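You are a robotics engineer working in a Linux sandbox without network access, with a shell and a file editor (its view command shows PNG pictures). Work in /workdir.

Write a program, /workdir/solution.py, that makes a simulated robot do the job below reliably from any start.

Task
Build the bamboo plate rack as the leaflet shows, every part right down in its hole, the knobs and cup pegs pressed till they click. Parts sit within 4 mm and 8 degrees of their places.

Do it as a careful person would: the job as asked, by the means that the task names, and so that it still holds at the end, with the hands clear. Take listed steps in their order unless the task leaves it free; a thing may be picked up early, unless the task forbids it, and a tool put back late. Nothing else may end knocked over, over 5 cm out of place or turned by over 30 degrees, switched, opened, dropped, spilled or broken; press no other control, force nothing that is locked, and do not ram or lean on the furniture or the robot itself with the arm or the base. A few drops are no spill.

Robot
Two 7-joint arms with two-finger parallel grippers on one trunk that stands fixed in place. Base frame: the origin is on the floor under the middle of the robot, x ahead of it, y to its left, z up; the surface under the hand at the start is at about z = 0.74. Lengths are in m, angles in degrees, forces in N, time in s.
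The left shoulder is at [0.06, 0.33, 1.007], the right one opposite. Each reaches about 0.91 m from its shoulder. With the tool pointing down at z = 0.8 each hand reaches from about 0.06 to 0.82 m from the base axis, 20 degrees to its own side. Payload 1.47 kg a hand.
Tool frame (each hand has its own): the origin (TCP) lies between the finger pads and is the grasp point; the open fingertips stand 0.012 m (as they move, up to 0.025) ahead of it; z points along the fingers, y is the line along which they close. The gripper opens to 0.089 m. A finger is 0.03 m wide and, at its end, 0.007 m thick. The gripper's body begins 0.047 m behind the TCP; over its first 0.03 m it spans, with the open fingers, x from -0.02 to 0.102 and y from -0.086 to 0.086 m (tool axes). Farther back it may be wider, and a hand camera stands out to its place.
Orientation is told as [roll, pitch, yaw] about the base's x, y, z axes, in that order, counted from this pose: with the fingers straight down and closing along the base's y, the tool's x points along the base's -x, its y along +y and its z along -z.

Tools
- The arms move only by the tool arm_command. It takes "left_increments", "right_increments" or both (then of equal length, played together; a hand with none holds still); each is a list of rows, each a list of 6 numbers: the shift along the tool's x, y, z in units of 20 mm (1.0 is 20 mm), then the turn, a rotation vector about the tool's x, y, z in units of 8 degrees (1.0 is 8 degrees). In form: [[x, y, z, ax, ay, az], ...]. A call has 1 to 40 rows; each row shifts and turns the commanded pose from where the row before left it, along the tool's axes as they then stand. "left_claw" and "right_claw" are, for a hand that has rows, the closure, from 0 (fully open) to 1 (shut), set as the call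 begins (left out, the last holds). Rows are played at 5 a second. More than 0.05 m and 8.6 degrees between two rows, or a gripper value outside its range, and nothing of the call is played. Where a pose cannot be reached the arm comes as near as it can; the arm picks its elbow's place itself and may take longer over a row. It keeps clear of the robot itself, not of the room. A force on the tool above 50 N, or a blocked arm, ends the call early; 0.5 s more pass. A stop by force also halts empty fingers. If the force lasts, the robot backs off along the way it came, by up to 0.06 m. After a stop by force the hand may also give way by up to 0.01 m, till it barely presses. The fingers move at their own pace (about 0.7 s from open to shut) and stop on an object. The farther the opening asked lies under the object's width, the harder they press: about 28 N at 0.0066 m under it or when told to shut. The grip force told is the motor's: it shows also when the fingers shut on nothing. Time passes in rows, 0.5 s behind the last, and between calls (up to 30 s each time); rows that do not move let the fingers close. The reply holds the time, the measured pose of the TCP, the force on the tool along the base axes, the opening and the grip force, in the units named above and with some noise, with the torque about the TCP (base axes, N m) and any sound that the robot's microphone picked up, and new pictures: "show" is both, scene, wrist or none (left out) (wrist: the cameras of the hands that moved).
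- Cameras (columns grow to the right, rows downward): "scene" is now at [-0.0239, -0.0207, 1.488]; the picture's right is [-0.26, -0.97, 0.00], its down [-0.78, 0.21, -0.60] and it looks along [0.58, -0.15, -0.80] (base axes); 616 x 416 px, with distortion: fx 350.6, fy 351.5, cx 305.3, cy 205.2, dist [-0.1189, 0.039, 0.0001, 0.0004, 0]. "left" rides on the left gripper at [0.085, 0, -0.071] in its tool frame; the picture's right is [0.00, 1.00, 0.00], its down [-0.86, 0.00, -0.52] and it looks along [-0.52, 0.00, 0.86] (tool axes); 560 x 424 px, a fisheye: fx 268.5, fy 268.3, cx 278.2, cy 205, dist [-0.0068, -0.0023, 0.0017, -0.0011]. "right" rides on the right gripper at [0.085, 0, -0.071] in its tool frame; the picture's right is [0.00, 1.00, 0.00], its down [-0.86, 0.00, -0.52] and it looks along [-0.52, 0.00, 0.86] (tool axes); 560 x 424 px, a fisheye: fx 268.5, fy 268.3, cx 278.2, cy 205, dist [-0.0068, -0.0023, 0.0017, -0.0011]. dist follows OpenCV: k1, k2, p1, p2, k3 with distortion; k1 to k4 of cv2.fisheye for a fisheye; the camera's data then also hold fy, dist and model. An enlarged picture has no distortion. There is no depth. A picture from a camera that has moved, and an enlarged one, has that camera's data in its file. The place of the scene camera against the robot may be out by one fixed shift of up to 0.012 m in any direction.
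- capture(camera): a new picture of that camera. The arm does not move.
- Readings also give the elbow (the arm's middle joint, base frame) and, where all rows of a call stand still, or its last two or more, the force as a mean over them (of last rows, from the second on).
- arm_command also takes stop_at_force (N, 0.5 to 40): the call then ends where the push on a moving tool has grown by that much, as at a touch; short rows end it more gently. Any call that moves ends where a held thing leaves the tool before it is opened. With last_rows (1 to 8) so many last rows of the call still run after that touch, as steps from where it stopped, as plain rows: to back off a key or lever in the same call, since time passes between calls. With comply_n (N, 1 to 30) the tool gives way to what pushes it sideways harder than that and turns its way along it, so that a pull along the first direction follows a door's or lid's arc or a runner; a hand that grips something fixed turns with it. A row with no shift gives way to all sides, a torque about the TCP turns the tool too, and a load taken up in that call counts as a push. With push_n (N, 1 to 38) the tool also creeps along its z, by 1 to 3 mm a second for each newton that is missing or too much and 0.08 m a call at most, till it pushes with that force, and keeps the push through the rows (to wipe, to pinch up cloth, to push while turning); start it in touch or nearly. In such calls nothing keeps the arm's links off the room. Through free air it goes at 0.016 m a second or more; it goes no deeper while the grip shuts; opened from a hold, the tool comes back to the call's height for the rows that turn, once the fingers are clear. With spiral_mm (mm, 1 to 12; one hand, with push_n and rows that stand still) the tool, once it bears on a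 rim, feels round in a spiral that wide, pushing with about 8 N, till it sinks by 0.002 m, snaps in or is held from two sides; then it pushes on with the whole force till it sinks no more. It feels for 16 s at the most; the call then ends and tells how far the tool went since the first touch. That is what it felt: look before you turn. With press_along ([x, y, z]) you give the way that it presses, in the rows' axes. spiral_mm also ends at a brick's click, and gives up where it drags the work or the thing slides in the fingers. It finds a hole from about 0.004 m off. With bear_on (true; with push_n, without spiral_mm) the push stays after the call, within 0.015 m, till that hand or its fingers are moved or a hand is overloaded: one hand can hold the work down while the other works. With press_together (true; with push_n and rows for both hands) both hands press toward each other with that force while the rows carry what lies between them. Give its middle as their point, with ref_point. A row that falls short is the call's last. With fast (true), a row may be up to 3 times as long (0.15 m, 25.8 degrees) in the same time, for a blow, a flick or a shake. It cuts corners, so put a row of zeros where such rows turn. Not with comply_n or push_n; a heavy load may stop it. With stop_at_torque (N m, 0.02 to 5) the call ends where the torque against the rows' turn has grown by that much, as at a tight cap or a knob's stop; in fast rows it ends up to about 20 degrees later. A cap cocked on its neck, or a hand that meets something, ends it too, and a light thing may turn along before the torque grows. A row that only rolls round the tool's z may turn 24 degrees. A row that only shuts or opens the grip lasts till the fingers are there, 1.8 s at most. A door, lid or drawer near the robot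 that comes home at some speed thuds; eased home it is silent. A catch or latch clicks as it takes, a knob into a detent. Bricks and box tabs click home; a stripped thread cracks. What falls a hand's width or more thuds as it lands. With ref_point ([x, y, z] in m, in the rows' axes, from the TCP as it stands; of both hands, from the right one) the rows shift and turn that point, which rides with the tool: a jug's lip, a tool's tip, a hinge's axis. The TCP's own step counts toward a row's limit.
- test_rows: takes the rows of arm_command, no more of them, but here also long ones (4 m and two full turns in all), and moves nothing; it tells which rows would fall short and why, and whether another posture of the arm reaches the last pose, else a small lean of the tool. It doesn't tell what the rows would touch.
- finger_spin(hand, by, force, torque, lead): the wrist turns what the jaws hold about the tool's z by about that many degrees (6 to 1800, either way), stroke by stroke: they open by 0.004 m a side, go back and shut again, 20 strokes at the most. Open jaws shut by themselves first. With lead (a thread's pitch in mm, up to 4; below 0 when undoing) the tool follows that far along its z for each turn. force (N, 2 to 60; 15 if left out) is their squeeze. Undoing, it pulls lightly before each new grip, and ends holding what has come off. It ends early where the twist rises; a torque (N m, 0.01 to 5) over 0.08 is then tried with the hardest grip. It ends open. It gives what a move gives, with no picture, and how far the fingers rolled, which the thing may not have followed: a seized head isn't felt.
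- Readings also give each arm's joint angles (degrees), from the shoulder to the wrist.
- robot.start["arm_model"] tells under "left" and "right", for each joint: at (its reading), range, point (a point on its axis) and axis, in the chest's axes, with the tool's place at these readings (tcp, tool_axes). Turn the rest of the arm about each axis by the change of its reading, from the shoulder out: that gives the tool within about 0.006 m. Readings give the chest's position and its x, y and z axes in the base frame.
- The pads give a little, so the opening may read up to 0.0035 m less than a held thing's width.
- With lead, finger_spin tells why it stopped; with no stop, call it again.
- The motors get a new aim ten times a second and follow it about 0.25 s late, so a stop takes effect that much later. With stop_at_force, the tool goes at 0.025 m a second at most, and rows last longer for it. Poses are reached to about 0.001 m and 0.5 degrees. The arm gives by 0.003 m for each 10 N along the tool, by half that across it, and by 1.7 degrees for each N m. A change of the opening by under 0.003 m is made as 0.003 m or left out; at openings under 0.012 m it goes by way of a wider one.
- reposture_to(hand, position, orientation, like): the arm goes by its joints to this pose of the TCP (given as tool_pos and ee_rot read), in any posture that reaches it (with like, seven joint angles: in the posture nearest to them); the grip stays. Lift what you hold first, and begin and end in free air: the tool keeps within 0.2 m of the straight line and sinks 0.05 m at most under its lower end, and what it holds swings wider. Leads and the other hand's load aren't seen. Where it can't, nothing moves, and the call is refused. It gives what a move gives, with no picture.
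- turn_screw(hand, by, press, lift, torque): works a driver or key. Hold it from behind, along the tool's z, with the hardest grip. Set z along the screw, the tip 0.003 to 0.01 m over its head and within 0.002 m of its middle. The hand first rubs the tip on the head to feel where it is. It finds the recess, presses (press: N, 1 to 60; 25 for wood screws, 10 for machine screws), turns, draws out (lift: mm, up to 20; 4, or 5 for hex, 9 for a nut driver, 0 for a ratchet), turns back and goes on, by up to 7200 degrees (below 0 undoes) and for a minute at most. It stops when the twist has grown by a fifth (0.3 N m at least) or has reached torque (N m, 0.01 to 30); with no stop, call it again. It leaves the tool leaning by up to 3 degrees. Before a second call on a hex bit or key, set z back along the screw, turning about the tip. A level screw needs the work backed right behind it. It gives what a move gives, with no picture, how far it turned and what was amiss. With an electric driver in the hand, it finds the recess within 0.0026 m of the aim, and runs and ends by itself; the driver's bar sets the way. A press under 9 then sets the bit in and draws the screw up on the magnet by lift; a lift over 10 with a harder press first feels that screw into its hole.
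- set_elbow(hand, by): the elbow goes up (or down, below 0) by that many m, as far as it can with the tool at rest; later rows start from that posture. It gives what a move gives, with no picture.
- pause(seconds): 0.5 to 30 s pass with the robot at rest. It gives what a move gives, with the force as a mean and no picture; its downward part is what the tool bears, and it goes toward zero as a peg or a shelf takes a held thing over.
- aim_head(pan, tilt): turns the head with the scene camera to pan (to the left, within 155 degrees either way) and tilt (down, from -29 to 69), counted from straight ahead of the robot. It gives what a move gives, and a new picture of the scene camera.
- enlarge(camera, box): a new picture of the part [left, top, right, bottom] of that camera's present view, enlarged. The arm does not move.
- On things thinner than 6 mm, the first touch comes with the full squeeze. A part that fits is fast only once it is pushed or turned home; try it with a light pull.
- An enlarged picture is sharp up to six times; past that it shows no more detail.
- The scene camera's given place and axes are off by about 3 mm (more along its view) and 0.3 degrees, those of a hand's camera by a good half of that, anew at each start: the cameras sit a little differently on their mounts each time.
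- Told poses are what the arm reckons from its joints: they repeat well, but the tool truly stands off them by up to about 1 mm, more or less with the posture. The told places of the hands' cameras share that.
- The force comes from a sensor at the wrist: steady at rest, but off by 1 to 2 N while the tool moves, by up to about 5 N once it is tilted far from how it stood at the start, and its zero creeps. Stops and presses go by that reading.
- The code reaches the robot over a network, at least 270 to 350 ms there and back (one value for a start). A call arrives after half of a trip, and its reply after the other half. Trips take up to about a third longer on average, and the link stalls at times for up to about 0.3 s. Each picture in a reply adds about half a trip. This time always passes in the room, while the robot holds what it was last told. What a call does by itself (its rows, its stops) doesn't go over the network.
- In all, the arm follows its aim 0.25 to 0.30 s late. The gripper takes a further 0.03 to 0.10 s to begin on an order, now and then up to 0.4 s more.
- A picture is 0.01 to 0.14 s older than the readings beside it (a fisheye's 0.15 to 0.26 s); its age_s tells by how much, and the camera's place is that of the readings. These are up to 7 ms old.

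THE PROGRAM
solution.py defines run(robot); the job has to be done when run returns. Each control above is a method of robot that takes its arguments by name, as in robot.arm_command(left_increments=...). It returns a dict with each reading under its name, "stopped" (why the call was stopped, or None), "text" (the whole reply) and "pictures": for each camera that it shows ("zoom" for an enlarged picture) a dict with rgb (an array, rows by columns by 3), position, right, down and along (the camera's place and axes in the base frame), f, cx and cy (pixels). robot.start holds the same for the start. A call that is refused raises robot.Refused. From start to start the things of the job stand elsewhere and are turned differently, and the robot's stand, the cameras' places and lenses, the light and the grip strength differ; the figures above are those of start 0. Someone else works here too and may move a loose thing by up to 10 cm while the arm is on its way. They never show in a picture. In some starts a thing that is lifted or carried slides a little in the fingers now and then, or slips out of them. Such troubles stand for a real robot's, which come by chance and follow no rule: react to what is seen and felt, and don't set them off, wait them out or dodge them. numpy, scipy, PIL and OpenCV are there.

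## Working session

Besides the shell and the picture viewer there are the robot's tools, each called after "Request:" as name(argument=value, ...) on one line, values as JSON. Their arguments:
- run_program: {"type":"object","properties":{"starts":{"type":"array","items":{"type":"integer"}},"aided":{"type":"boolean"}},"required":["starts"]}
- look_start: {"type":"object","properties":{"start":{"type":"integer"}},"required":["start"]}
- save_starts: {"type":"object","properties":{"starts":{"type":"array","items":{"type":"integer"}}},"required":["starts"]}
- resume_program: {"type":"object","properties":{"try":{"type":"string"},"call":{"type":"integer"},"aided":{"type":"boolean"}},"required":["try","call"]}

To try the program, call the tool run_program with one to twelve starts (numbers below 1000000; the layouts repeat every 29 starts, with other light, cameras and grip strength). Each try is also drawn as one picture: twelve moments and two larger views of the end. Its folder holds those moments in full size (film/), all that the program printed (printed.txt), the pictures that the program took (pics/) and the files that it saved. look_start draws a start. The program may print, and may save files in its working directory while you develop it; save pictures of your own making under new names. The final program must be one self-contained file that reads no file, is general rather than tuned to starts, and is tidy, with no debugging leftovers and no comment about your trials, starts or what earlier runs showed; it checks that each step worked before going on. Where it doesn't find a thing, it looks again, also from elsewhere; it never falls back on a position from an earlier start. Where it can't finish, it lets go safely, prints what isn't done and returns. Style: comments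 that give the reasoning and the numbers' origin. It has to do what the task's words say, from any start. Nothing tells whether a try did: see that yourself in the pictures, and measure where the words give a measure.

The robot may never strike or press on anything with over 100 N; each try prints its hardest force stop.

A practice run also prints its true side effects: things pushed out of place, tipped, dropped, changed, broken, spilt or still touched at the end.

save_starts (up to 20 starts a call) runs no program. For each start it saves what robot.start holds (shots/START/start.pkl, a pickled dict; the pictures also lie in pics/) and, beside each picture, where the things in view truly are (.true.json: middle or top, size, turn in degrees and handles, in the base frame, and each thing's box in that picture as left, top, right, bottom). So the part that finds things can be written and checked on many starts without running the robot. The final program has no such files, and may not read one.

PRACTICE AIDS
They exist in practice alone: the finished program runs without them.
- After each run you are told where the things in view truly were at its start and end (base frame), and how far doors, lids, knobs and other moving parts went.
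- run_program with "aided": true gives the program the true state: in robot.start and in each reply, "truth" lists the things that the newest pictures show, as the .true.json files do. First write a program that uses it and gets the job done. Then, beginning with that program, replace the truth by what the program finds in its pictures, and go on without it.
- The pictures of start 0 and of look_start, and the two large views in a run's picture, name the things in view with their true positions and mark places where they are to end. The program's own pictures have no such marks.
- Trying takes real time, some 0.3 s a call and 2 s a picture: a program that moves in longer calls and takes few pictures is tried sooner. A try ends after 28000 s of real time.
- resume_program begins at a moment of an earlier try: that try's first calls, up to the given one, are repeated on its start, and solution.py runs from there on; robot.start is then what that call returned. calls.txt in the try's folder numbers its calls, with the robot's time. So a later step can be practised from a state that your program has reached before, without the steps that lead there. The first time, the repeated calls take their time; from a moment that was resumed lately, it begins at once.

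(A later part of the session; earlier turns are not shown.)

```bash
cd /workdir && sed -n 1,500p src/d_job.py
```

```text
# ----------------------------------------------------------------------------
# The parts, and how each is taken
# ----------------------------------------------------------------------------

# pose: the tool in the part's frame; width: between the pads; cost: how much it is disliked
Grip = namedtuple("Grip", "pose width cost", defaults=[0])


def upright_grips(lowest_corner, width, tilts, yaw=0):
    """Grips from above that keep the pads' lowest corner that many mm over the part's foot."""
    tip = fingertip(width * MM)
    return [Grip(tool(z=lowest_corner * MM + tip * np.cos(t) + 16 * MM * abs(np.sin(t)), yaw=yaw * DEG, tilt=t),
                 width * MM) for t in np.array(tilts) * DEG]


def lying_grips(places, width, depths, yaw=0, tilts=(0, 20, 35, -20, -35), leans=(90,), turns=(0,), cost=0):
    """Grips from above of a part that is turned about its z and then laid over by those angles.

    The pads reach one of the `depths` below one of the `places` on the part; all in mm. The first
    of each is the best.
    """
    grips = []
    for place, depth, lean, turn, half_turn in product(places, depths, leans, turns, (0, 180)):
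        lying = pose(pitch=lean * DEG) @ pose(yaw=turn * DEG) @ pose(*np.negative(place) * MM)
        dislike = cost + (place != places[0]) + (depth != depths[0]) + (lean != leans[0])
        grips += [Grip(inv(lying) @ grip.pose, grip.width, dislike)
                  for grip in upright_grips(-depth, width, tilts, yaw + half_turn)]
    return grips


class Kind:
    """What is known of a kind of part; sizes in mm.

    turns: the turns about its z that leave it alike.  depth: how far it goes into its seat.
    hover: height of its foot over the seat's rim for the last look.  catch: how far over its
    seat it stands once it is safely in its hole.  clicks: whether it has to be pressed home.
    outline: what is fitted in pictures.  spread: the opening with which the fingertips push on it.
    """

    def __init__(self, name, shape, grips, turns, depth, hover, catch, clicks=False, outline=None, spread=0):
        self.name, self.shape, self.outline, self.grips = name, shape, outline or shape, grips
        self.turns, self.clicks = [pose(yaw=a * DEG) for a in turns], clicks
        self.depth, self.hover, self.catch, self.spread = depth * MM, hover * MM, catch * MM, spread * MM
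        # Tool poses for a push on its top; tilted fingers push with their lowest edge.
        yaw = yaw_of(grips[0].pose @ inv(tool()))
        self.pushes = [tool(yaw=yaw, tilt=t * DEG) @ pose(x=-15 * MM * np.sign(t), z=-fingertip(self.spread) - MM)
                       for t in (0, 8, 15, 22)]


ANY_TURN, HALF_TURNS = range(0, 360, 15), (0, 180)
TILTS = (0, 8, 15, 22, 30)   # a tilt adds reach, and keeps the wrist off the leaflet
POSTS = Kind("post", POST, upright_grips(74, 18, TILTS), ANY_TURN, 18, 20, 9)
# The rail is taken by its middle, or beside that if something is in the way or the seat is far off.
RAIL_GRIPS = [Grip(pose(y=y * MM) @ grip.pose, grip.width, abs(y) / 15)
              for grip in upright_grips(3, 26, (0, 8, 15, 22, -8), yaw=90) for y in (0, 40, -40, 70, -70)]
RAILS = Kind("cup rail", RAIL, RAIL_GRIPS, HALF_TURNS, 24, 12, 12, outline=RAIL.holes)
# Knobs and pegs slide in as far as their snap, 2 mm and 5 mm over the seat.
KNOBS = Kind("knob", KNOB, upright_grips(2.5, 24, TILTS), ANY_TURN, 8, 25, 4.5, clicks=True)
PEGS = Kind("cup peg", PEG, upright_grips(20, 14, TILTS), ANY_TURN, 11, 18, 8, clicks=True)
# A hoop's round bar lies 9 mm behind the fingertips. The hand is rolled about the bar, or its
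# camera would see the hoop edge-on.
HOOPS = Kind("hoop", HOOP, [Grip(tool(z=HOOP.bar, tilt=t * DEG, roll=r * DEG) @ pose(z=-15 * MM), 8 * MM)
                            for r in (-20, -12, 12, 20) for t in (0, 10, -10)], HALF_TURNS, 16, 15, 8)
# In a tight corner the pot is pinched by its wall, 16 mm deep; the flat pads stay 11 mm apart there.
WALL_GRIPS = [Grip(tool(0, y * MM, 77 * MM, tilt=t * DEG) @ pose(z=-16 * MM), 11 * MM, 2)
              for y in (19.5, -19.5) for t in (0, 12, 22)]
POTS = Kind("pot", POT, upright_grips(55, 50, (0, 10, 20)) + WALL_GRIPS, ANY_TURN, 16, 25, 8, spread=42)


def rolls(grip_pose):
    """Poses of the tool, 5 degrees apart, as it rolls round a hoop's bar to 20 degrees short of upright."""
    bar, roll = pose(z=HOOP.bar), np.arctan2(grip_pose[1, 2], -grip_pose[2, 2])
    return [bar @ pose(roll=angle - roll) @ inv(bar) @ grip_pose
            for angle in span(roll, np.sign(roll) * 20 * DEG, 5 * DEG)]


# For a part that has fallen over: its grips, and the lean at which it is set down again. From
# there a knob and the rail drop onto their bases, and the hand needn't turn so far. A grip of
# endless cost serves only to lay the part down better, as for a knob that rests on its dome.
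RIGHTING = {
    POSTS: (lying_grips([(0, 0, z) for z in (75, 95, 45, 20)], 18, (7, 3)), 0),
    RAILS: (lying_grips([(0, y, 8) for y in (0, 60, -60)], 16, (-3, -7), 90, [0])
            + lying_grips([(0, y, 8) for y in (0, 60, -60)], 16, (-3, -7), 90, [0], (70, 110), cost=np.inf), 45),
    KNOBS: (lying_grips([(0, 0, 11)], 24, (10, 4)) + lying_grips([(0, 0, 6)], 24, [4], 0, [0], [135], cost=np.inf), 30),
    PEGS: (lying_grips([(0, 0, z) for z in (40, 55, 25)], 14, (5, 2.5)), 0),
    HOOPS: (lying_grips([(x, 0, 89) for x in (0, 15, -15)], 8, [2], 90, [0], (90, 70, 50), [90])
            + lying_grips([(x, 0, 89) for x in (0, 20, -20)], 8, [2], 90, [0], (110, 130, 150), [90], np.inf)
            + lying_grips([(x, 0, z) for x in (40, -40) for z in (50, 20)], 8, [2], 0, (0, 20, -20), [90],
                          (90, 65, 115), np.inf), 0),
    POTS: (lying_grips([(0, 0, 45)], 50, (16, 8)), 0)}


class Thing:
    """Something on the bench. It may sit on another thing, and then moves with that.

    finder(views, region) gives its (score, pose); a score under `sure` calls for another look.
    """

    def __init__(self, name, balls, finder=None, sure=0.0):
        self.name, self.balls, self.finder, self.sure = name, balls, finder, sure
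        self.parent = self.local = self.kind = None
        self.astray = False               # whether it was put in badly or has fallen

    @property
    def pose(self):
        return self.local if self.parent is None else self.parent.pose @ self.local

    @pose.setter
    def pose(self, T):
        self.local = T if self.parent is None else inv(self.parent.pose) @ T


class Part(Thing):
    def __init__(self, kind, finder=None, sure=0.0):
        super().__init__(kind.name, kind.shape.balls, finder, sure)
        self.kind = kind
        self.sunk = 0.0                   # how deep it stands in a hole
        self.seat = None                  # the seat that it was put in
        self.misses = []                  # poses of the tool at which a grip of it failed

    @property
    def lies(self):
        return lean_of(self.pose) > 35 * DEG

    def come_loose(self, T, sunk=0.0):
        self.stand_in(None, T, sunk)
        self.seat, self.astray = None, True

    def stand_in(self, parent, local, sunk):
        self.parent, self.local, self.sunk = parent, local, sunk
        return self


def level(T, z):
    return pose(T[0, 3], T[1, 3], z, yaw_of(T))


# ----------------------------------------------------------------------------
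# The bench: where things are, and how the hands get about between them
# ----------------------------------------------------------------------------

BENCH = ((0.2, 0.85), (-0.7, 0.55))       # the part of the bench that the arms reach
LOOKOUT = 1.08                            # height of the TCP for wide looks: over the leaflet
# Each hand's wide looks (x, y), for the first search and for a second from elsewhere.
LOOKOUTS = {"left": [[(0.38, 0.36), (0.42, 0.1)], [(0.46, 0.26), (0.34, 0.04)]],
            "right": [[(0.36, -0.46), (0.42, -0.22)], [(0.46, -0.38), (0.34, -0.08)]]}


class Bench:
    def __init__(self, robot):
        self.left, self.right = self.hands = Hand(robot, "left"), Hand(robot, "right")
        # Each `sure` lies midway between the thing's score and that of anything else on the bench.
        self.frame = Thing("frame", FRAME_BALLS, find_frame, 0.55)
        self.leaflet = Thing("leaflet", LEAFLET_BALLS, self.find_leaflet, 0.3)
        self.wall = Thing("wall", WALL_BALLS)
        self.rail = Part(RAILS, find_rail, 0.6)
        self.things = []
        self.ground = None                # lines round all that stood on the bench at first

    def find_leaflet(self, views, _):
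        """It stands close behind the frame."""
        return find_leaflet(views, self.frame.pose[:2, 3:] + [[0.09, 0.3], [-0.25, 0.15]])

    def add_knob(self, views):
        def finder(views, region):
            return find_knob(views, region, [t.pose for t in self.things if t.kind is KNOBS and t is not knob])

        knob = Part(KNOBS, finder, 0.33)
        self.add(knob, views)

    def add_stand(self, name, balls, items, sure, views):
        def finder(views, region):
            own = [part for part in parts if part.parent is stand]
            score, T = find_stand(views, region, [(part.kind.shape, part.local) for part in own])
            # The rack, or its picture on the leaflet, may pass for a last part, but no stand fits there.
            others = self.obstacles(stand, self.wall, *own)
            return score * (gap_between(placed_balls(T, balls), others) > -15 * MM), T

        stand = Thing(name, balls, finder, sure)
        parts = [Part(kind).stand_in(stand, spot, STAND_TOP - spot[2, 3]) for kind, spot in items]
        self.add(stand, views)
        self.things += parts

    def add(self, thing, views):
        score, thing.pose = thing.finder(views, BENCH)
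        if score < thing.sure and not self.find_again(thing, near=False):
            raise Trouble(f"the {thing.name} can't be found")
        self.things.append(thing)

    def survey(self):
        for hand in self.hands:
            hand.swing(self.rest(hand), hand.arm.posture(self.rest(hand)))
        left, right = [self.wide_views(hand, LOOKOUTS[hand.side][0]) for hand in self.hands]
        for thing in (self.frame, self.leaflet, self.rail):
            self.add(thing, left[1:] + right[1:])
        self.add_stand("hoop stand", HOOP_STAND_BALLS, [(HOOPS, s) for s in HOOP_SPOTS], 0.3, left)
        self.add_stand("peg stand", PEG_STAND_BALLS,
                       [(POSTS, s) for s in POST_SPOTS] + [(PEGS, s) for s in PEG_SPOTS], 0.4, right)
        self.add_knob(left + right)
        self.add_knob(left + right)
        self.add(Part(POTS, find_pot, 0.5), left + right)
        self.find_bounds()

    def find_bounds(self):
        """The bench holds the leaflet's base plate and reaches 35 mm past the other things; the
        wall may begin right behind it."""
        points = np.vstack([apply(t.pose, t.balls[:, :3]) for t in self.things if t is not self.leaflet])
        self.ground = ConvexHull(points[:, :2]).equations
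        self.wall.pose = pose(max(self.leaflet.pose[0, 3] + LEAFLET_DEPTH, points[:, 0].max() + 0.035), 0, TABLE)
        self.things.append(self.wall)

    def look_for(self, thing):
        """Finds a thing that was missed. A part that hasn't simply been moved was knocked askew."""
        if not thing.astray:
            before, found = thing.pose, self.find_again(thing.parent or thing)
            if thing.kind and np.linalg.norm((thing.pose - before)[:2, 3]) < 8 * MM:
                thing.come_loose(thing.pose)
            elif not found:
                raise Trouble(f"the {thing.name} can't be found")
        if thing.astray:
            self.find_fallen(thing)

    def find_again(self, thing, near=True):
        """Looks within 13 cm of the thing's place (it may be moved by 10), then over the whole
        bench from elsewhere, and last from close by at the likeliest place; tells if it is found."""
        likeliest = thing.pose
        for closely in [True] * near + [False, True]:
            if closely:
                spot = likeliest[:2, 3]
                hand, middle = self.lookout(spot)
                aside = 0.06 * unit(middle - hand.arm.shoulder[:2])[::-1] * [1, -1]
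                views, region = self.wide_views(hand, [middle + aside, middle - aside]), spot[:, None] + [-0.13, 0.13]
            else:
                views, region = [v for h in self.hands for v in self.wide_views(h, LOOKOUTS[h.side][1])], BENCH
            score, likeliest = thing.finder(views, region)
            if score >= thing.sure:
                thing.pose = likeliest
                return True
        return False

    def find_fallen(self, part):
        """Looks from three sides at where a part fell, and else at the likeliest place on the
        bench. It may lie anyhow: its colour gives some poses, and its edges decide among them."""
        kind, spot = part.kind, part.pose @ pose(z=part.kind.shape.height / 2)
        for attempt in range(4):
            (hand, middle), views = self.lookout(spot[:2, 3]), []
            for wind in (30, 120, 210):
                self.travel(hand, self.facing(hand, *middle, 1.02, wind * DEG), WIDE_OPEN)
                views.append(hand.zoom(ring(*spot[:2, 3], FRAME_TOP, 0.2, 8)))
                views[-1].hidden = self.hider(hand, part)
            fit = self.fit_fallen(part, views, spot[:2, 3:] + [-0.15, 0.15])
            if fit.support > 0.65:        # true finds have 0.7 to 1, chance likenesses up to 0.6
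                part.come_loose(fit.pose)
                before, spot = spot, fit.pose @ pose(z=kind.shape.height / 2)
                if np.linalg.norm((spot - before)[:2, 3]) < 0.09:      # else not all three saw it well
                    return
            else:
                views = [v for h in self.hands for v in self.wide_views(h, LOOKOUTS[h.side][attempt % 2])]
                self.mark_strays(part, views)
                spot = find_stray(views, kind.shape, BENCH, 1)[0][1]
        raise Trouble(f"the fallen {part.name} can't be found")

    def mark_strays(self, part, views):
        """Marks what has the part's colour and isn't a known thing; returns those things' balls."""
        colour = part.kind.shape.look
        known = [placed_balls(t.pose, t.balls) for t in self.things
                 if t in (self.leaflet, self.wall) or t.kind and t.kind.shape.look == colour and t is not part]
        known = np.vstack(known + [placed_balls(self.frame.pose, FRAME_WOOD)] * (colour == "wood"))
        for view in views:
            mark_strays(view, colour, known)
        return known

    def fit_fallen(self, part, views, region):
        shape, known = part.kind.shape, self.mark_strays(part, views)

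        def free(T):                      # else it is a known thing that looks like the part
            return gap_between(placed_balls(T, part.balls), known) > -6 * MM and stray_share(views, shape, T) > 0.06

        found = [T for _, T in find_stray(views, shape, region, 12)]
        guesses, upright = sorted(found[:30], key=lambda T: not free(T))[:14], [T for T in found if T[2, 2] > 0.9]
        guesses += [tip_stray(views, shape, T) for T in guesses[:6]] + upright[:3]
        reach = 12 * MM if shape is RAIL else 4 * MM
        fits = [Fit(views, shape, T, [3 * MM] * 3 + [4 * DEG] * 3, {0: reach, 1: reach, 2: 6 * MM},
                    pose(*apply(T, [0, 0, shape.height / 2]))) for T in guesses]
        best = max(fits, key=lambda fit: (free(fit.pose), fit.support + sum(map(fit.contrast, views))))
        best.support *= free(best.pose)
        if shape is RAIL:
            best = rail_by_holes(views, [best.pose] + upright[:6]) or best
        if shape in (RAIL, KNOB):
            best.pose = which_way_up(views, shape, best.pose)
        if lean_of(best.pose) < 6 * DEG and abs(best.pose[2, 3] - TABLE) < 5 * MM:
            best.pose = level(best.pose, TABLE)
        elif isinstance(shape, Turned):   # turn its x downward
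            best.pose = best.pose @ pose(yaw=np.arctan2(-best.pose[2, 1], -best.pose[2, 0]))
        return best

    def lookout(self, spot):
        """The nearer hand, and a place for it near the spot, well within reach and before the leaflet."""
        hand = min(self.hands, key=lambda h: np.linalg.norm(spot - h.arm.shoulder[:2]))
        away = spot - hand.arm.shoulder[:2]
        middle = hand.arm.shoulder[:2] + unit(away) * np.clip(np.linalg.norm(away) - 0.04, 0.3, 0.52)
        limit = self.leaflet.pose[0, 3] - 0.08 if self.leaflet in self.things else 0.43
        return hand, np.minimum(middle, [limit, 1])

    def wide_views(self, hand, spots):
        views = []
        for x, y in spots:
            self.travel(hand, self.facing(hand, x, y, LOOKOUT), None if hand.load else WIDE_OPEN)
            views.append(hand.look())
        return views

    def calibrate(self, hand):
        """A camera sits up to 3 mm off its told place, and the holes have 0.5 mm of play. So the
        frame's holes are seen from three sides, and one pose of the frame and one correction
        of the camera are fitted to all three pictures."""
        holes, matches = Holes(frame_holes()), []
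        away = self.frame.pose[:2, 3] - hand.arm.shoulder[:2]
        spot = hand.arm.shoulder[:2] + unit(away) * min(np.linalg.norm(away) - 0.04, 0.6)
        for wind, z in ((30, 0.97), (120, 0.97), (210, 1.0)):
            self.travel(hand, self.facing(hand, *spot, z, wind * DEG), WIDE_OPEN)
            view = hand.zoom(apply(self.frame.pose, holes.points))
            view.hidden = self.hider(hand, self.frame)
            fit = Fit([view], holes, self.frame.pose, (5 * MM, 5 * MM, 3 * MM, 0.5 * DEG, 0.5 * DEG, 3 * DEG),
                      {0: 12 * MM, 1: 12 * MM, 5: 3 * DEG})
            found = level(fit.pose, FRAME_TOP)
            if fit.support < 0.6 or (matches and np.linalg.norm((found - self.frame.pose)[:2, 3]) > 8 * MM):
                raise Trouble("the frame isn't where it was", self.frame)
            matches += fit.matches
            self.frame.pose = found

        def errors(x):
            frame, residuals = self.frame.pose @ pose(x[0], x[1], 0, x[2]), []
            for (view, points, pixels, across), slip in zip(matches, x[9:].reshape(-1, 6)):
                seen = view.project(apply(frame, points), view.told @ twist(x[3:9]) @ twist(slip))
                residuals.append(((seen - pixels) * across).sum(axis=1) / 0.6)
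            # The mount errs by about 2 mm and 0.2 degrees, the arm by 0.3 mm from pose to pose.
            prior = [2 * MM] * 3 + [0.2 * DEG] * 3 + ([0.3 * MM] * 3 + [0.04 * DEG] * 3) * len(matches)
            return np.concatenate(residuals + [x[3:] / prior])

        x = least_squares(errors, np.zeros(9 + 6 * len(matches)), x_scale=MM).x
        hand.correction = twist(x[3:9])
        self.frame.pose = self.frame.pose @ pose(x[0], x[1], 0, x[2])

    def obstacles(self, *skip):
        skip += tuple(hand.load for hand in self.hands)
        things = [placed_balls(t.pose, t.balls) for t in self.things if t not in skip]
        return np.vstack(things + [hand.arm.base for hand in self.hands])

    def hider(self, hand, *skip, floor=0.0):
        """What the hand's camera can't see: behind the fingers, behind other things, under `floor`."""
        balls, to_tool = self.obstacles(*skip), inv(hand.now)
        if hand.load is not None and hand.load not in skip:
            balls = np.vstack([balls, placed_balls(hand.now @ hand.held, hand.load.balls)])
        boxes = hand_boxes(hand.opening - 2 * MM)[:11]    # narrower: an outline along the pads tells nothing

        def hidden(eye, points):
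            ends = np.vstack([points, eye])
            near = balls[box_gaps(np.array([[ends.min(axis=0), ends.max(axis=0)]]), balls[:, :3]) < balls[:, 3]]
            rays, centres = unit(points - eye), near[:, :3] - eye
            ahead = np.minimum(rays @ centres.T, np.linalg.norm(points - eye, axis=1)[:, None])
            behind_ball = ((centres ** 2).sum(axis=1) + ahead * (ahead - 2 * rays @ centres.T) < near[:, 3] ** 2)
            start = apply(to_tool, eye)
            share = (boxes - start) / (apply(to_tool, points) - start + 1e-9)[:, None, None]
            enter, leave = share.min(axis=2).max(axis=2), share.max(axis=2).min(axis=2)
            return behind_ball.any(axis=1) | ((enter < leave) & (enter < 1)).any(axis=1) | (points[:, 2] < floor)

        return hidden

    def facing(self, hand, x, y, z, wind=30 * DEG):
        """Fingers down, the camera toward the shoulder but `wind` short of the last joint's stop."""
        return tool(x, y, z, np.arctan2(y - hand.arm.shoulder[1], x - hand.arm.shoulder[0]) + hand.sign * wind)

    def rest(self, hand):
        return self.facing(hand, 0.36, 0.44 * hand.sign, LOOKOUT)

    def route(self, hand, goal, opening=None):
        """The lowest clear way up, across and down, drawn back from the leaflet if need be, as a
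        list of (pose, joints) from the top of the way up to the top of the way down; or None."""
        balls, arm = self.obstacles(), hand.arm
        load = None if hand.load is None else placed_balls(hand.held, hand.load.balls[::2])

        def room(T, opening=hand.opening):            # a swing may also dip toward the bench
            low = min(lowest(T, opening), np.inf if load is None else bottom(T, load))
            return min(clearance(T, opening, balls, load), low - TABLE)

        def way_up(height):               # at full stretch the hand can only rise by drawing in
            for inward in (0, 0.03, 0.06):
                shift = np.r_[inward * unit(arm.shoulder[:2] - hand.aim[:2, 3]), max(height - hand.aim[2, 3], 0)]
                joints = arm.posture(moved(hand.aim, *shift), hand.joints)
                if joints is not None and (not inward or all(
                        room(moved(hand.aim, *some)) > 3 * MM for some in span(0 * shift, shift, 10 * MM)[1:])):
                    return moved(hand.aim, *shift), joints
            return None, None

        # The arm model is good to 6 mm in the middle of a swing and exact at its ends.
        best_gap, best = 0.5 * MM, None
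        for height in span(min(hand.aim[2, 3], goal[2, 3]), 1.16, 20 * MM):
            b = moved(goal, z=max(height - goal[2, 3], 0))
            (a, first), last = way_up(height), arm.posture(b)
            if first is None or last is None:
                continue
            end_gap = min(room(a), room(b), room(b, opening or hand.opening))
            for back in (0, 0.06, 0.12):
                if end_gap <= best_gap:
                    break
                stops = [(a, first), (b, last)]
                if back:
                    via = moved(arm.forward((first + last) / 2)[0], x=-back)
                    stops.insert(1, (via, arm.posture(via)))
                    if stops[1][1] is None:
                        continue
                way = [T for (_, p), (_, q) in zip(stops, stops[1:]) for T in arm.sweep(p, q)]
                gap = min(room(T) - min(k, len(way) - 1 - k, 4) * (1.5 * MM + back / 200) for k, T in enumerate(way))
                if gap > best_gap:
                    best_gap, best = gap, stops
                if gap >= 15 * MM:
                    return stops
        return best

    def travel(self, hand, goal, opening=None):
        """To a pose in free air, with the other hand at rest; empty fingers are set to `opening`
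        on the way down."""
        other = self.left if hand is self.right else self.right
        if np.linalg.norm((other.aim - self.rest(other))[:3, 3]) > 0.02:
            self.go(other, self.rest(other))
        self.go(hand, goal, opening)

    def go(self, hand, goal, opening=None):
        turn = np.linalg.norm(untwist(goal @ inv(hand.aim))[3:])
        if np.linalg.norm((goal - hand.aim)[:2, 3]) > 15 * MM or turn > 10 * DEG:
            hand.raise_elbow()
            stops = self.route(hand, goal, opening)
            if stops is None:
                raise Trouble(f"the {hand.side} hand has no clear way")
            if np.linalg.norm(stops[0][0] - hand.aim) > MM:
                hand.move(stops[0][0])
            for stop in stops[1:]:
                hand.swing(*stop)
        if opening is not None:
            hand.set_opening(opening)
        hand.land(goal)


def strain(hand, T, rise, opening, balls):
    """How awkward it is for the hand to come down by `rise` to T; inf if it can't.

    It counts gaps under 15 mm, an arm near its full stretch, joints within 25 degrees of their
    stops, the tool's lean, and a little for winding up the wrist.
    """
    if lowest(T, opening) < TABLE + 1.5 * MM:
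        return np.inf
    gap = np.inf
    for z in (0, 20, 45, 70, 95, 120):    # all the way up, or a leaning hand would lift the rail
        gap = min(gap, clearance(moved(T, z=z * MM), opening, balls))
        if gap < MM:
            return np.inf
    low = hand.arm.posture(T)
    high = None if low is None else hand.arm.posture(moved(T, z=rise + 25 * MM), low)
    if high is None:
        return np.inf
    slack = min(hand.arm.slack(low), hand.arm.slack(high))
    if slack < 6 * DEG:
        return np.inf
    return (4 * max(1 - gap / (15 * MM), 0) ** 2 + np.interp(hand.arm.stretch(high), (0.615, 0.637, 0.644), (0, 1, 8))
            + 2 * max(1 - slack / (25 * DEG), 0) ** 2 + (lean_of(T @ inv(tool())) / (30 * DEG)) ** 2
            + 0.2 * (1 - abs(low[6]) / np.pi) ** 2)


def rise_over(part, T, opening):
    """How far over the pose T the hand waits, so that the fingertips clear the part by 12 mm."""
    top = placed_balls(part.pose, part.balls)[:, 2:].sum(axis=1).max()
    return max(top + 12 * MM - lowest(T, opening), 30 * MM)


# ----------------------------------------------------------------------------
# The job
# ----------------------------------------------------------------------------

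# kind: of the part; parent: what it goes on; local: its pose there
Seat = namedtuple("Seat", "kind parent local")
Plan = namedtuple("Plan", "cost hand part grip turn opening")


class Job(Bench):
    def seats(self):
        """In the leaflet's order. Posts, knobs and pegs lie on the right, so their left seats come
        first and get the parts that the left hand reaches. The hoops go from right to left, so that
        the left hand never reaches over one."""
        return ([Seat(POSTS, self.frame, pose(*s, -POSTS.depth)) for s in POST_SEATS]
                + [Seat(RAILS, self.frame, pose(POST_SEATS[0][0], 0, POST_SHOULDER - POSTS.depth))]
                + [Seat(KNOBS, self.rail, pose(*h[:3])) for h in RAIL.post_holes]
                + [Seat(PEGS, self.rail, pose(h[0], h[1], h[2] - PEGS.depth)) for h in RAIL.peg_holes]
                + [Seat(HOOPS, self.frame, pose(*s, -HOOPS.depth)) for s in HOOP_SEATS[::-1]]
                + [Seat(POTS, self.frame, pose(*POT_SEAT, -POTS.depth))])

    def persist(self, action, *arguments, tries=8):
        """Tries an action again and again, each time after looking for what was missed."""
        for remaining in reversed(range(tries)):
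```

```bash
cd /workdir && sed -n 500,1000p src/d_job.py
```

```text
        for remaining in reversed(range(tries)):
            try:
                return action(*arguments)
            except Trouble as trouble:
                if not remaining:
                    raise
                print(f"Trying again: {trouble}.")
                if trouble.thing is not None:
                    self.persist(self.look_for, trouble.thing, tries=2)

    def fill(self, seat):
        """Goes on from wherever an earlier attempt at this seat ended."""
        part = next((t for t in self.things if t.kind and t.seat is seat), None)
        if part is None:
            # A fallen part comes first. If it is out of reach, it may be free once its likes are gone.
            for _ in range(3):
                fallen = [t for t in self.things if t.kind is seat.kind and t.astray and t.lies]
                ready = any(h.load and not h.load.lies for h in self.hands)
                if ready or not any(self.stand_up(t, seat) for t in fallen):
                    break
            hand = next((h for h in self.hands if h.load), None) or self.take(self.choose(seat))
            part = hand.load
            felt_home = self.put(hand, seat)
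            if self.stands(hand, part) and felt_home:
                return
        self.push_home(part)

    # ---- taking a part ----

    def seat_strains(self, hand, seat, part, grip, higher=0.0):
        """The strain of putting the part in, for each of its turns."""
        kind, T, balls = seat.kind, seat.parent.pose @ seat.local, self.obstacles(part, seat.parent)
        return [strain(hand, T @ turn @ grip.pose, kind.depth + kind.hover + higher, grip.width + 10 * MM, balls)
                for turn in kind.turns]

    def round_about(self, part):
        """The obstacles, with the frame's wood exact: a part may lie hard by it, or between its bars."""
        return np.vstack([self.obstacles(part, self.frame), placed_balls(self.frame.pose, FRAME_WOOD)])

    def way_out(self, part):
        """The lift that frees a part, slanted if it has fallen under the rail or a hoop; or None."""
        lift = np.array([0, 0, part.sunk + 15 * MM])
        if not part.astray or part.sunk:
            return lift
        if not part.lies:                 # it may lean in a hole, where a straight lift would jam it
            lift = part.pose[:3, 2] * (part.kind.depth + 15 * MM)
        own, balls = placed_balls(part.pose, part.balls), self.round_about(part)
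        least = min(gap_between(own, balls), 0) - MM
        for length, slope, way in product(span(0, 0.1, 0.02), (1, 0.4, 0), ring(0, 0, 0, -1, 24)):
            shift = np.r_[lift + length * (way + [0, 0, slope]), 0]
            if headroom(own + shift, self.obstacles(part, self.frame)) > 4 * MM and all(
                    gap_between(own + some, balls) > least for some in span(0 * shift, shift, 5 * MM)):
                return shift[:3]
        return None

    def takes(self, part, grips):
        """Plans for each way that a hand can take the part."""
        balls, lift = self.round_about(part), self.way_out(part)
        if lift is None:
            return
        for hand, grip, turn in product(self.hands, grips, part.kind.turns):
            # The fingers feel for what a fallen part lies on, so they need no room there.
            T = moved(part.pose @ turn @ grip.pose, z=4 * MM * part.lies)
            if T[2, 2] > -np.cos(50 * DEG) or clearance(T, grip.width, balls) < 0:
                continue
            # They come down 18 mm wider than the part, or in a tight spot 5 mm wider.
            cost, opening = min((dislike + strain(hand, T, rise_over(part, T, opening), opening, balls), opening)
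                                for dislike, opening in ((0, grip.width + 18 * MM), (3, grip.width + 5 * MM)))
            if cost < np.inf and lift[:2].any():
                cost = max(cost, *(strain(hand, moved(T, *share * lift), 0, grip.width, balls) for share in (0.5, 1)))
            if cost < np.inf:
                crossing = np.clip(-5 * hand.sign * part.pose[1, 3], -0.5, 1)      # each arm keeps to its side
                failed = sum(np.linalg.norm((T - miss)[:3, 3]) < 7 * MM and abs(T[:3, 1] @ miss[:3, 1]) > 0.9
                             for miss in part.misses)
                yield Plan(cost + crossing + 5 * failed, hand, part, grip, turn, opening)

    def has_way(self, plan):
        _, hand, part, grip, turn, opening = plan
        T = part.pose @ turn @ grip.pose
        return self.route(hand, moved(T, z=rise_over(part, T, opening)), opening)

    def plans(self, part, seat):
        """Plans with which one hand brings the part to the seat."""
        rests = {}
        for plan in self.takes(part, part.kind.grips):
            key = plan.hand, id(plan.grip)
            if key not in rests:
                rests[key] = min(self.seat_strains(plan.hand, seat, part, plan.grip))
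            if rests[key] < np.inf:
                yield plan._replace(cost=plan.cost + plan.grip.cost + rests[key])

    def hand_overs(self, part, seat):
        """Plans that only take the part: `put` then sets it aside, for a hand or a grip that reaches the seat."""
        ends = (min(self.seat_strains(hand, seat, part, grip)) for hand in self.hands for grip in part.kind.grips)
        if part.kind is not HOOPS and min(ends) < np.inf:
            for plan in self.takes(part, part.kind.grips):
                yield plan._replace(cost=plan.cost + plan.grip.cost)

    def choose(self, seat):
        """The easiest plan to which the way is clear. Of like parts one that has strayed comes first,
        then the two nearest, so that the camera needn't look past the others."""
        parts = [t for t in self.things if t.kind is seat.kind and t.seat is None]
        others = sorted((t for t in parts if not t.astray), key=lambda t: t.pose[0, 3])
        groups = [t for t in parts if t.astray and not t.lies], others[:2], others[2:]
        for planner, some in product((self.plans, self.hand_overs), groups):
            plans = sorted((plan for part in some for plan in planner(part, seat)), key=lambda plan: plan.cost)
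            plan = next(filter(self.has_way, plans[:12]), None)
            if plan:
                return plan
        for part in parts:
            if part.astray and self.slide_clear(part):
                raise Trouble(f"the {part.name} had to be slid clear", part)
        raise Trouble(f"no hand reaches both a {seat.kind.name} and its seat", parts[0])

    def sight(self, hand, part):
        """Measures a part, as it stands on the bench or in its stand, in an enlarged picture."""
        reach, has_front = 12 * MM, len(part.kind.turns) == 2
        view = hand.zoom(extent(part.pose, part.balls, reach))
        view.hidden = self.hider(hand, part, part.parent, floor=part.pose[2, 3] + part.sunk - 0.5 * MM)
        # Moved along itself by one hole, the rail would still match in all but its end holes.
        fit, *shifted = [Fit([view], part.kind.outline, part.pose @ pose(y=y * MM),
                             (5 * MM, 5 * MM, 0.3 * MM, 0.15 * DEG, 0.15 * DEG, 4 * DEG * has_front),
                             {0: reach, 1: reach, **({5: 5 * DEG} if has_front else {})})
                         for y in [0] + [62, -62] * (part is self.rail)]
        if fit.support < max([0.5] + [other.support - 0.05 for other in shifted]):
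            raise Trouble(f"the {part.name} isn't where it was", part)
        if part.parent is not None:       # the stand is where its parts are
            part.parent.pose = level(fit.pose @ inv(part.local), TABLE)
        part.pose = fit.pose

    def take(self, plan):
        _, hand, part, grip, turn, opening = plan
        goal, lift = part.pose @ turn @ grip.pose, self.way_out(part)
        rise = rise_over(part, goal, opening)
        self.travel(hand, moved(goal, z=rise), opening)
        if not part.lies:                 # else it has just been measured
            self.sight(hand, part)
        goal = part.pose @ turn @ grip.pose
        hand.move(moved(goal, z=rise - 8 * MM), step=10 * MM)
        touched = hand.feel(moved(goal, z=-3 * MM), 3) if part.lies else hand.feel(goal, 5, step=5 * MM)
        before, hand.width = hand.now, grip.width
        blocked = touched and before[2, 3] > goal[2, 3] + 3.5 * MM * part.lies
        if not blocked:
            hand.grip(0)
        if blocked or not hand.holds():
            part.misses.append(goal)
            hand.grip(opening)
            hand.move(moved(goal, z=rise), step=10 * MM)
            raise Trouble(f"the fingers {'were stopped short of' if blocked else 'missed'} the {part.name}", part)
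        # The pads centre the part between them; along them it stays where it stood.
        offset = (inv(before) @ goal)[:3, 3] * [1, 0, 1]
        hand.load, hand.held, hand.source = part, pose(*offset) @ inv(grip.pose), moved(part.pose @ turn, *lift)
        hand.move(moved(hand.aim, *lift), step=6 * MM)
        return hand

    # ---- a part that has fallen over ----

    def to_edge(self, own):
        """How far the balls are from the bench's edge at least: it reaches 35 mm past the things on it."""
        return 0.035 - (own[:, :2] @ self.ground[:, :2].T + self.ground[:, 2]).max()

    def clearings(self, part, lean):
        """Poses of the part at that lean, in up to three places with room round them, which both
        hands reach: pointing down they get 0.72 m from their shoulders."""
        balls, turn = self.obstacles(part), pose(yaw=90 * DEG * (part.kind is HOOPS))
        T = pose(pitch=lean) @ turn @ pose(z=-part.kind.shape.height / 2 * (lean > 60 * DEG))
        T = moved(T, z=TABLE - bottom(T, part.balls))

        def room(own):                    # a hoop may overhang
            return min(gap_between(own, balls), self.to_edge(own) + 0.02 * (part.kind is HOOPS))

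        places = [level(self.frame.pose, 0) @ pose(x, y) for x in span(-0.16, 0, 0.02) for y in span(-0.3, 0.3, 0.025)]
        places = [p for p in places if all(np.linalg.norm(p[:2, 3] - h.arm.shoulder[:2]) < 0.72 for h in self.hands)]
        poses, used = [], []
        for place in sorted(places, key=lambda place: -room(np.array([[*place[:2, 3], TABLE, 0]]))):
            if len(used) < 3 and all(np.linalg.norm(place - other) > 0.06 for other in used):
                turned = [place @ pose(yaw=yaw * DEG) @ T for yaw in range(0, 360, 15)]
                turned = [option for option in turned if room(placed_balls(option, part.balls)) > 20 * MM]
                poses, used = poses + turned, used + [place] * bool(turned)
        return poses

    def plan_righting(self, part, seat):
        """The plan to take a lying part and the pose to set it down in: upright if any grip
        allows that, else lying as it is but where it is easy to take again; or None."""
        (grips, lean), balls = RIGHTING[part.kind], self.obstacles(part)

        def strain_at(stop, hand, grip):
            return strain(hand, moved(stop @ grip.pose, z=5 * MM), 25 * MM, grip.width + 18 * MM, balls)

        def onward(hand, grip):           # the hand that stands a hoop up takes it over the others to its seat
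            if part.kind is not HOOPS or grip.cost == np.inf:
                return grip.cost
            rolled = grip._replace(pose=rolls(grip.pose)[-1])
            return grip.cost + min(self.seat_strains(hand, seat, part, rolled, HOOP.height))

        def can_roll(plan, stop):
            rolling = part.kind is HOOPS and lean_of(stop) < 45 * DEG
            return not rolling or plan.hand.arm.follows([stop @ grip for grip in rolls(plan.grip.pose)])

        def options():
            best = {}                     # of each grip its easiest turn
            for plan in sorted(self.takes(part, grips), key=lambda plan: plan.cost):
                best.setdefault((plan.hand, id(plan.grip)), plan)
            takes = list(best.values())
            upright = sorted(((plan.cost + onward(plan.hand, plan.grip), plan) for plan in takes), key=itemgetter(0))
            stops = self.clearings(part, lean * DEG)
            yield [(cost + strain_at(stop, plan.hand, plan.grip), plan, stop)
                   for cost, plan in upright[:16] if cost < np.inf for stop in stops]
            seconds = [(hand, grip) for hand in self.hands for grip in grips if not grip.cost]
            seconds = [second for second in seconds if onward(*second) < np.inf]
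            stops = [(stop, min((strain_at(stop, *second) for second in seconds), default=np.inf))
                     for stop in self.clearings(part, 90 * DEG)]
            yield [(plan.cost + later + strain_at(stop, plan.hand, plan.grip), plan, stop)
                   for plan in takes[:20] for stop, later in stops if later < np.inf]

        for some in options():
            for cost, plan, stop in sorted(some, key=itemgetter(0)):
                if cost < np.inf and can_roll(plan, stop) and self.has_way(plan):
                    return plan, stop
        return None

    def stand_up(self, part, seat):
        """Moves a lying part a step nearer to standing; tells whether there was a way to."""
        hand = next((h for h in self.hands if h.load is part), None)
        if hand is not None:              # an earlier attempt broke off on the way
            self.put_back(hand)
        elif righting := self.plan_righting(part, seat):
            plan, stop = righting
            hand = self.take(plan)
            goal = stop @ inv(hand.held)
            self.travel(hand, moved(goal, z=25 * MM))
            hand.source = moved(stop, z=25 * MM)
            hand.feel(moved(goal, z=-10 * MM), 3)
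            if part.kind is HOOPS and lean_of(stop) < 45 * DEG:
                self.roll_round_bar(hand)
                return True
            self.let_go(hand)
        else:
            return False
        self.find_fallen(part)
        return True

    def plan_slide(self, part):
        """The hand, its pose on the part's top and the shift that gains the part most room; or None."""
        own, balls = placed_balls(part.pose, part.balls), self.round_about(part)
        gap, middle = gap_between(own, balls), own[:, :3].mean(axis=0)
        near = own[np.linalg.norm(own[:, :3] - middle, axis=1).argsort()[:4]]
        top = pose(*near[:, :2].mean(axis=0), (near[:, 2] + near[:, 3]).max())
        if top[2, 3] - bottom(part.pose, part.balls) > 55 * MM or part.sunk:      # it would topple, or is held
            return None

        def room(shift):
            gaps = [gap_between(own + np.r_[some, 0], balls) for some in span(0 * shift, shift, 5 * MM)]
            return min(gaps[-1], self.to_edge(own + np.r_[shift, 0])) if min(gaps) > min(gap, 0) - MM else -np.inf

        shift = max(ring(0, 0, 0, 25 * MM, 24), key=room)
        if room(shift) > gap + 5 * MM:
            options = [(max(strain(hand, moved(T, *share * shift), 30 * MM, 0, balls) for share in (0, 1)), hand, T)
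                       for hand in self.hands for T in (top @ turn @ push for turn in PEGS.turns for push in PEGS.pushes)]
            for cost, hand, T in sorted(options, key=itemgetter(0))[:12]:
                if cost < np.inf and self.route(hand, moved(T, z=30 * MM), 0):
                    return hand, T, shift
        return None

    def slide_clear(self, part):
        """Where a part lies too close to something for a finger to fit between them, the shut
        fingertips press on its top and draw it away; tells whether there was a way to."""
        slide = self.plan_slide(part)
        if slide:
            hand, T, shift = slide
            self.travel(hand, moved(T, z=30 * MM), 0)
            hand.grip(0)
            if hand.feel(moved(T, z=-10 * MM), 3):
                pressed = moved(hand.aim, z=-4 * MM)      # about 6 N, as the arm yields
                hand.move(pressed, moved(pressed, *shift), step=2 * MM, settle=2)
            hand.move(moved(hand.aim, z=30 * MM), step=4 * MM)
        return bool(slide)

    def set_aside(self, hand, why):
        """Sets a badly held part down to be taken anew: in a clearing, or else, as a hoop always,
        where it was taken from."""
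        part, balls = hand.load, self.obstacles()
        stops = [stop @ pose(yaw=turn * DEG) for lean in (0, 90) for stop in self.clearings(part, lean * DEG)
                 for turn in HALF_TURNS if part.kind is not HOOPS]
        costs = [strain(hand, moved(stop @ inv(hand.held), z=5 * MM), 25 * MM, hand.width + 18 * MM, balls)
                 for stop in stops]
        if min(costs, default=np.inf) < np.inf:
            hand.source = moved(stops[np.argmin(costs)], z=25 * MM)
        self.put_back(hand)
        part.come_loose(part.pose)
        raise Trouble(f"the {part.name} {why}", part)

    def roll_round_bar(self, hand):
        """A hoop can't stand by itself. So while its feet are pressed on the bench, the hand rolls
        round its bar. The pads' friction draws the bar up to 5 mm deeper between them, and the
        hand sinks as much."""
        part, hoop = hand.load, hand.aim @ hand.held
        goals = [moved(hoop @ grip, z=-(4 + k / 3) * MM) for k, grip in enumerate(rolls(inv(hand.held)))]
        for k in range(0, len(goals), 4):
            hand.move(*goals[k:k + 4], step=2 * MM)
            hand.held = inv(hand.now) @ hoop
            hand.raise_elbow()
        hand.move(moved(hand.aim, z=30 * MM), step=6 * MM, settle=2)
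        part.pose = hoop

    # ---- putting it in ----

    def fit_in_hand(self, hand, views, floor=0.0):
        """Measures how the part sits between the fingers.

        It may have slid along them by some millimetres, and a hoop may have rolled about its
        bar, so fits are begun all along that way. One of them takes the place of the plain fit
        only if it lies on clearly sharper edges. A post or a peg may also have tipped far over
        between the pads; it is then held too loosely to be pushed in.
        """
        kind, T = hand.load.kind, views[-1].told @ inv(hand.mount)
        views = [view.as_from(views[-1], self.hider(hand, hand.load, floor=floor)) for view in views]

        def sharpness(fit):               # the newest picture counts most
            return np.average([fit.contrast(view) for view in views], weights=range(1, len(views) + 1))

        axes, roll = T @ pose(z=15 * MM), {3: 4 * DEG} if kind is HOOPS else {}
        sigma = (0.7 * MM, 0.3 * MM, 2 * MM, (2 if roll else 0.4) * DEG, 2 * DEG, 0.3 * DEG)
        fits = [Fit(views, kind.outline, T @ hand.held, [0.3 * MM] * 3 + [0.3 * DEG] * 3, axes=axes)]
        fits += [Fit(views, kind.outline, T @ pose(z=slide) @ hand.held, sigma,
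                     {0: 3 * MM, 2: 1.5 * MM, 4: 5 * DEG, **roll}, axes) for slide in span(-9 * MM, 9 * MM, 3 * MM)]
        best = max(fits, key=lambda fit: sharpness(fit) + 0.015 * (fit is fits[0]))
        slender, tipped = kind in (POSTS, PEGS), []
        if slender and best.support < 0.75:
            for z, angle, sign in product((15 * MM, 45 * MM), (12, 22, 32, 45, 60), (1, -1)):
                guess = T @ pose(z=z, pitch=sign * angle * DEG) @ pose(z=-z) @ hand.held
                tipped.append(Fit(views, kind.outline, guess, (2 * MM, *sigma[1:]),
                                  {0: 6 * MM, 2: 6 * MM, 4: 5 * DEG}, T @ pose(z=z)))
        # A truly tipped part gains about 0.2 in sharpness, a chance likeness 0.01.
        tipped = [fit for fit in tipped if fit.support > 0.6 and sharpness(fit) > sharpness(best) + 0.08]
        before, hand.held = hand.held, inv(T) @ max(tipped, key=sharpness, default=best).pose
        if slender and lean_of(inv(before) @ hand.held) > 9 * DEG:
            self.set_aside(hand, "has tipped in the fingers")

    def aim_at_seat(self, hand, seat, turn):
        """Looks from two heights at the part in the hand and at the holes round its seat."""
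        kind, parent, local = seat
        holes = Holes(frame_holes() + [(*POT_SEAT, 0, 26 * MM)]) if parent is self.frame else RAIL.holes
        if kind is RAILS:                 # the rail hides the back bar, so go by the hoops' holes
            area = np.array([[0.01, 0.08, 0], [0.01, -0.08, 0], [-0.07, 0, 0]])
        else:
            area = np.vstack([ring(*local[:2, 3], local[2, 3] + kind.depth, 0.03, 8),
                              holes.points[np.linalg.norm(holes.points[:, :2] - local[:2, 3], axis=1) < 0.075]])
        area, views = apply(parent.pose, area), []
        for height in (25 * MM, 0):
            self.travel(hand, moved(parent.pose @ local @ turn @ inv(hand.held), z=kind.depth + kind.hover + height))
            views.append(hand.zoom(np.vstack([area, extent(hand.now @ hand.held, hand.load.balls, 6 * MM)])))
            views[-1].hidden = self.hider(hand, parent, self.frame)
        self.fit_in_hand(hand, views)
        fit = Fit(views, holes, level(parent.pose, parent.pose[2, 3]),
                  (3 * MM, 3 * MM, 0.4 * MM, 0.1 * DEG, 0.1 * DEG, 0.5 * DEG),
                  {0: 7 * MM, 1: 7 * MM}, axes=pose(*area.mean(axis=0)))
        if fit.support < 0.5:
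            raise Trouble("the rack isn't where it was", self.frame)
        parent.pose = fit.pose

    def put(self, hand, seat):
        """Feels the held part into its seat and lets go; tells whether it was felt to be home."""
        part, kind = hand.load, seat.kind
        strains = self.seat_strains(hand, seat, part, Grip(inv(hand.held), hand.width))

        def goal(height=0.0):
            return moved(seat.parent.pose @ seat.local @ turn @ inv(hand.held), z=height)

        def gap():
            return hand.now[2, 3] - goal()[2, 3]

        for cost, turn in sorted(zip(strains, kind.turns), key=itemgetter(0)):
            if cost < np.inf and self.route(hand, goal(kind.depth + kind.hover + 25 * MM)):
                break
        else:
            self.set_aside(hand, "has no way to its seat as it is held")
        for attempt in range(3):
            self.aim_at_seat(hand, seat, turn)
            hand.clicked = False
            hand.move(goal(kind.depth + 8 * MM), step=6 * MM, settle=1)
            hand.feel(goal(-16 * MM), 9)
            # A spiral may tip a tall part in the fingers, so that gets a second look first.
            if gap() > (3 * MM if kind is HOOPS else kind.catch) and (attempt or kind is HOOPS):
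                hand.spiral((3 + attempt) * MM)
            if kind is PEGS and gap() < kind.catch:
                hand.press(goal(), 20, lambda: hand.clicked or gap() < -1.5 * MM)
            if kind.clicks and not hand.clicked:      # it may have slid up the fingers instead
                view = hand.zoom(extent(hand.now @ hand.held, part.balls, 6 * MM))
                self.fit_in_hand(hand, [view], floor=seat.parent.pose[2, 3] + RAIL.height - MM)
            if hand.clicked and kind.clicks or gap() < kind.catch:
                break
            hand.move(moved(hand.aim, z=kind.depth + kind.hover - gap()), step=4 * MM)
        else:
            if kind is not HOOPS:         # which would miss the holes of its stand as well
                self.set_aside(hand, "doesn't go in")
            raise Trouble("the hoop doesn't go in")
        felt_home = hand.clicked if kind.clicks else abs(gap()) < 2 * MM
        part.stand_in(seat.parent, seat.local, kind.depth)
        part.seat, part.astray, hand.load, opening = seat, False, None, hand.width + 10 * MM
        hand.grip(opening)
        hand.move(moved(hand.aim, z=rise_over(part, hand.aim, opening)), step=12 * MM, settle=3)
        return felt_home

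    def stands(self, hand, part):
        """Whether a new picture shows the part in its seat. Its play lets it lean by up to 4 degrees."""
        kind, view = part.kind, hand.zoom(extent(part.pose, part.balls, 6 * MM))
        rim = part.pose @ pose(z=0 if kind in (RAILS, KNOBS) else kind.depth)
        view.hidden = self.hider(hand, part, part.parent, self.frame, floor=rim[2, 3] - 0.5 * MM)
        leans = {POSTS: (3, 4), HOOPS: (3,), PEGS: (3, 4)}.get(kind, ())
        fit = Fit([view], kind.outline, part.pose, (MM, MM, MM, 2 * DEG, 2 * DEG, 0.3 * DEG),
                  {k: 4 * DEG for k in leans} or {0: 2 * MM, 1: 2 * MM}, axes=rim)
        if fit.support > 0.5 and kind is not RAILS:
            part.pose = fit.pose
        return fit.support > 0.5

    def push_home(self, part):
        """Presses a part down with the fingertips, and hears or feels whether it is then home.

        The pads alone hold only about 14 N along a part, and a knob's snap takes more.
        """
        kind, balls = part.kind, self.obstacles(part, part.parent)
        seated = part.parent.pose @ part.seat.local
        top = level(part.pose @ pose(z=kind.shape.height), seated[2, 3] + kind.shape.height)

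        def cost(hand, T):                # the hand that is there already has just measured the part
            way = untwist(inv(hand.aim) @ T)
            return (strain(hand, moved(T, z=MM), kind.depth + 20 * MM, kind.spread, balls)
                    + 6 * np.linalg.norm(way[:3]) + 0.3 * np.linalg.norm(way[3:]))

        hand, goal = min(((h, top @ turn @ push) for h in self.hands for push in kind.pushes for turn in kind.turns),
                         key=lambda option: cost(*option))
        above = moved(goal, z=kind.depth + 8 * MM)
        self.travel(hand, moved(above, z=12 * MM), kind.spread)
        hand.grip(kind.spread)
        hand.clicked = False
        if hand.feel(moved(goal, z=-10 * MM), 4):
            hand.press(goal, 35 if kind.clicks else 12, lambda: kind.clicks and hand.clicked)
        height = hand.now[2, 3] - goal[2, 3]
        hand.move(above, step=6 * MM)
        # The fingertips give, so a part that is home reads up to 3 mm low.
        if not (kind.clicks and hand.clicked or -6 * MM < height < 2 * MM):
            part.come_loose(level(part.pose, seated[2, 3] + max(height, 0)), max(kind.depth - height, 0))
            raise Trouble(f"the {kind.name} isn't right down")

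    # ---- the end ----

    def let_go(self, hand):
        part, hand.load = hand.load, None
        part.pose = hand.aim @ hand.held
        hand.grip(hand.width + 10 * MM)
        back = hand.aim @ pose(z=-25 * MM)            # a leaning part slides off the lower finger
        hand.move(back, moved(back, z=rise_over(part, back, hand.opening)), step=8 * MM)

    def put_back(self, hand):
        """Sets a held part down where it was taken from, or else right below."""
        part = hand.load
        try:
            self.travel(hand, hand.source @ inv(hand.held))
        except Trouble:
            pass
        hand.feel(moved(hand.aim, z=TABLE - 5 * MM - bottom(hand.aim @ hand.held, part.balls)), 5)
        self.let_go(hand)

    def clear_hands(self):
        for hand in self.hands:
            if hand.load is not None:
                self.put_back(hand)
        for hand in self.hands:
            self.go(hand, self.rest(hand))


def run(robot):
    job, done = Job(robot), 0
    seats = job.seats()
    try:
        job.survey()
        for hand in (job.right, job.left):
            job.persist(job.calibrate, hand)
        for seat in seats:
            job.persist(job.fill, seat)
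            done += 1
    except Exception as trouble:          # whatever it is, a held part still has to be set down
        print(f"Stopped: {trouble}.")
    try:
        job.clear_hands()
    except (Trouble, robot.Refused) as trouble:
        print(f"The hands aren't clear: {trouble}.")
    if done < len(seats):
        print("Not fitted:", ", ".join(seat.kind.name for seat in seats[done:]))
    else:
        print("The rack is built.")
```

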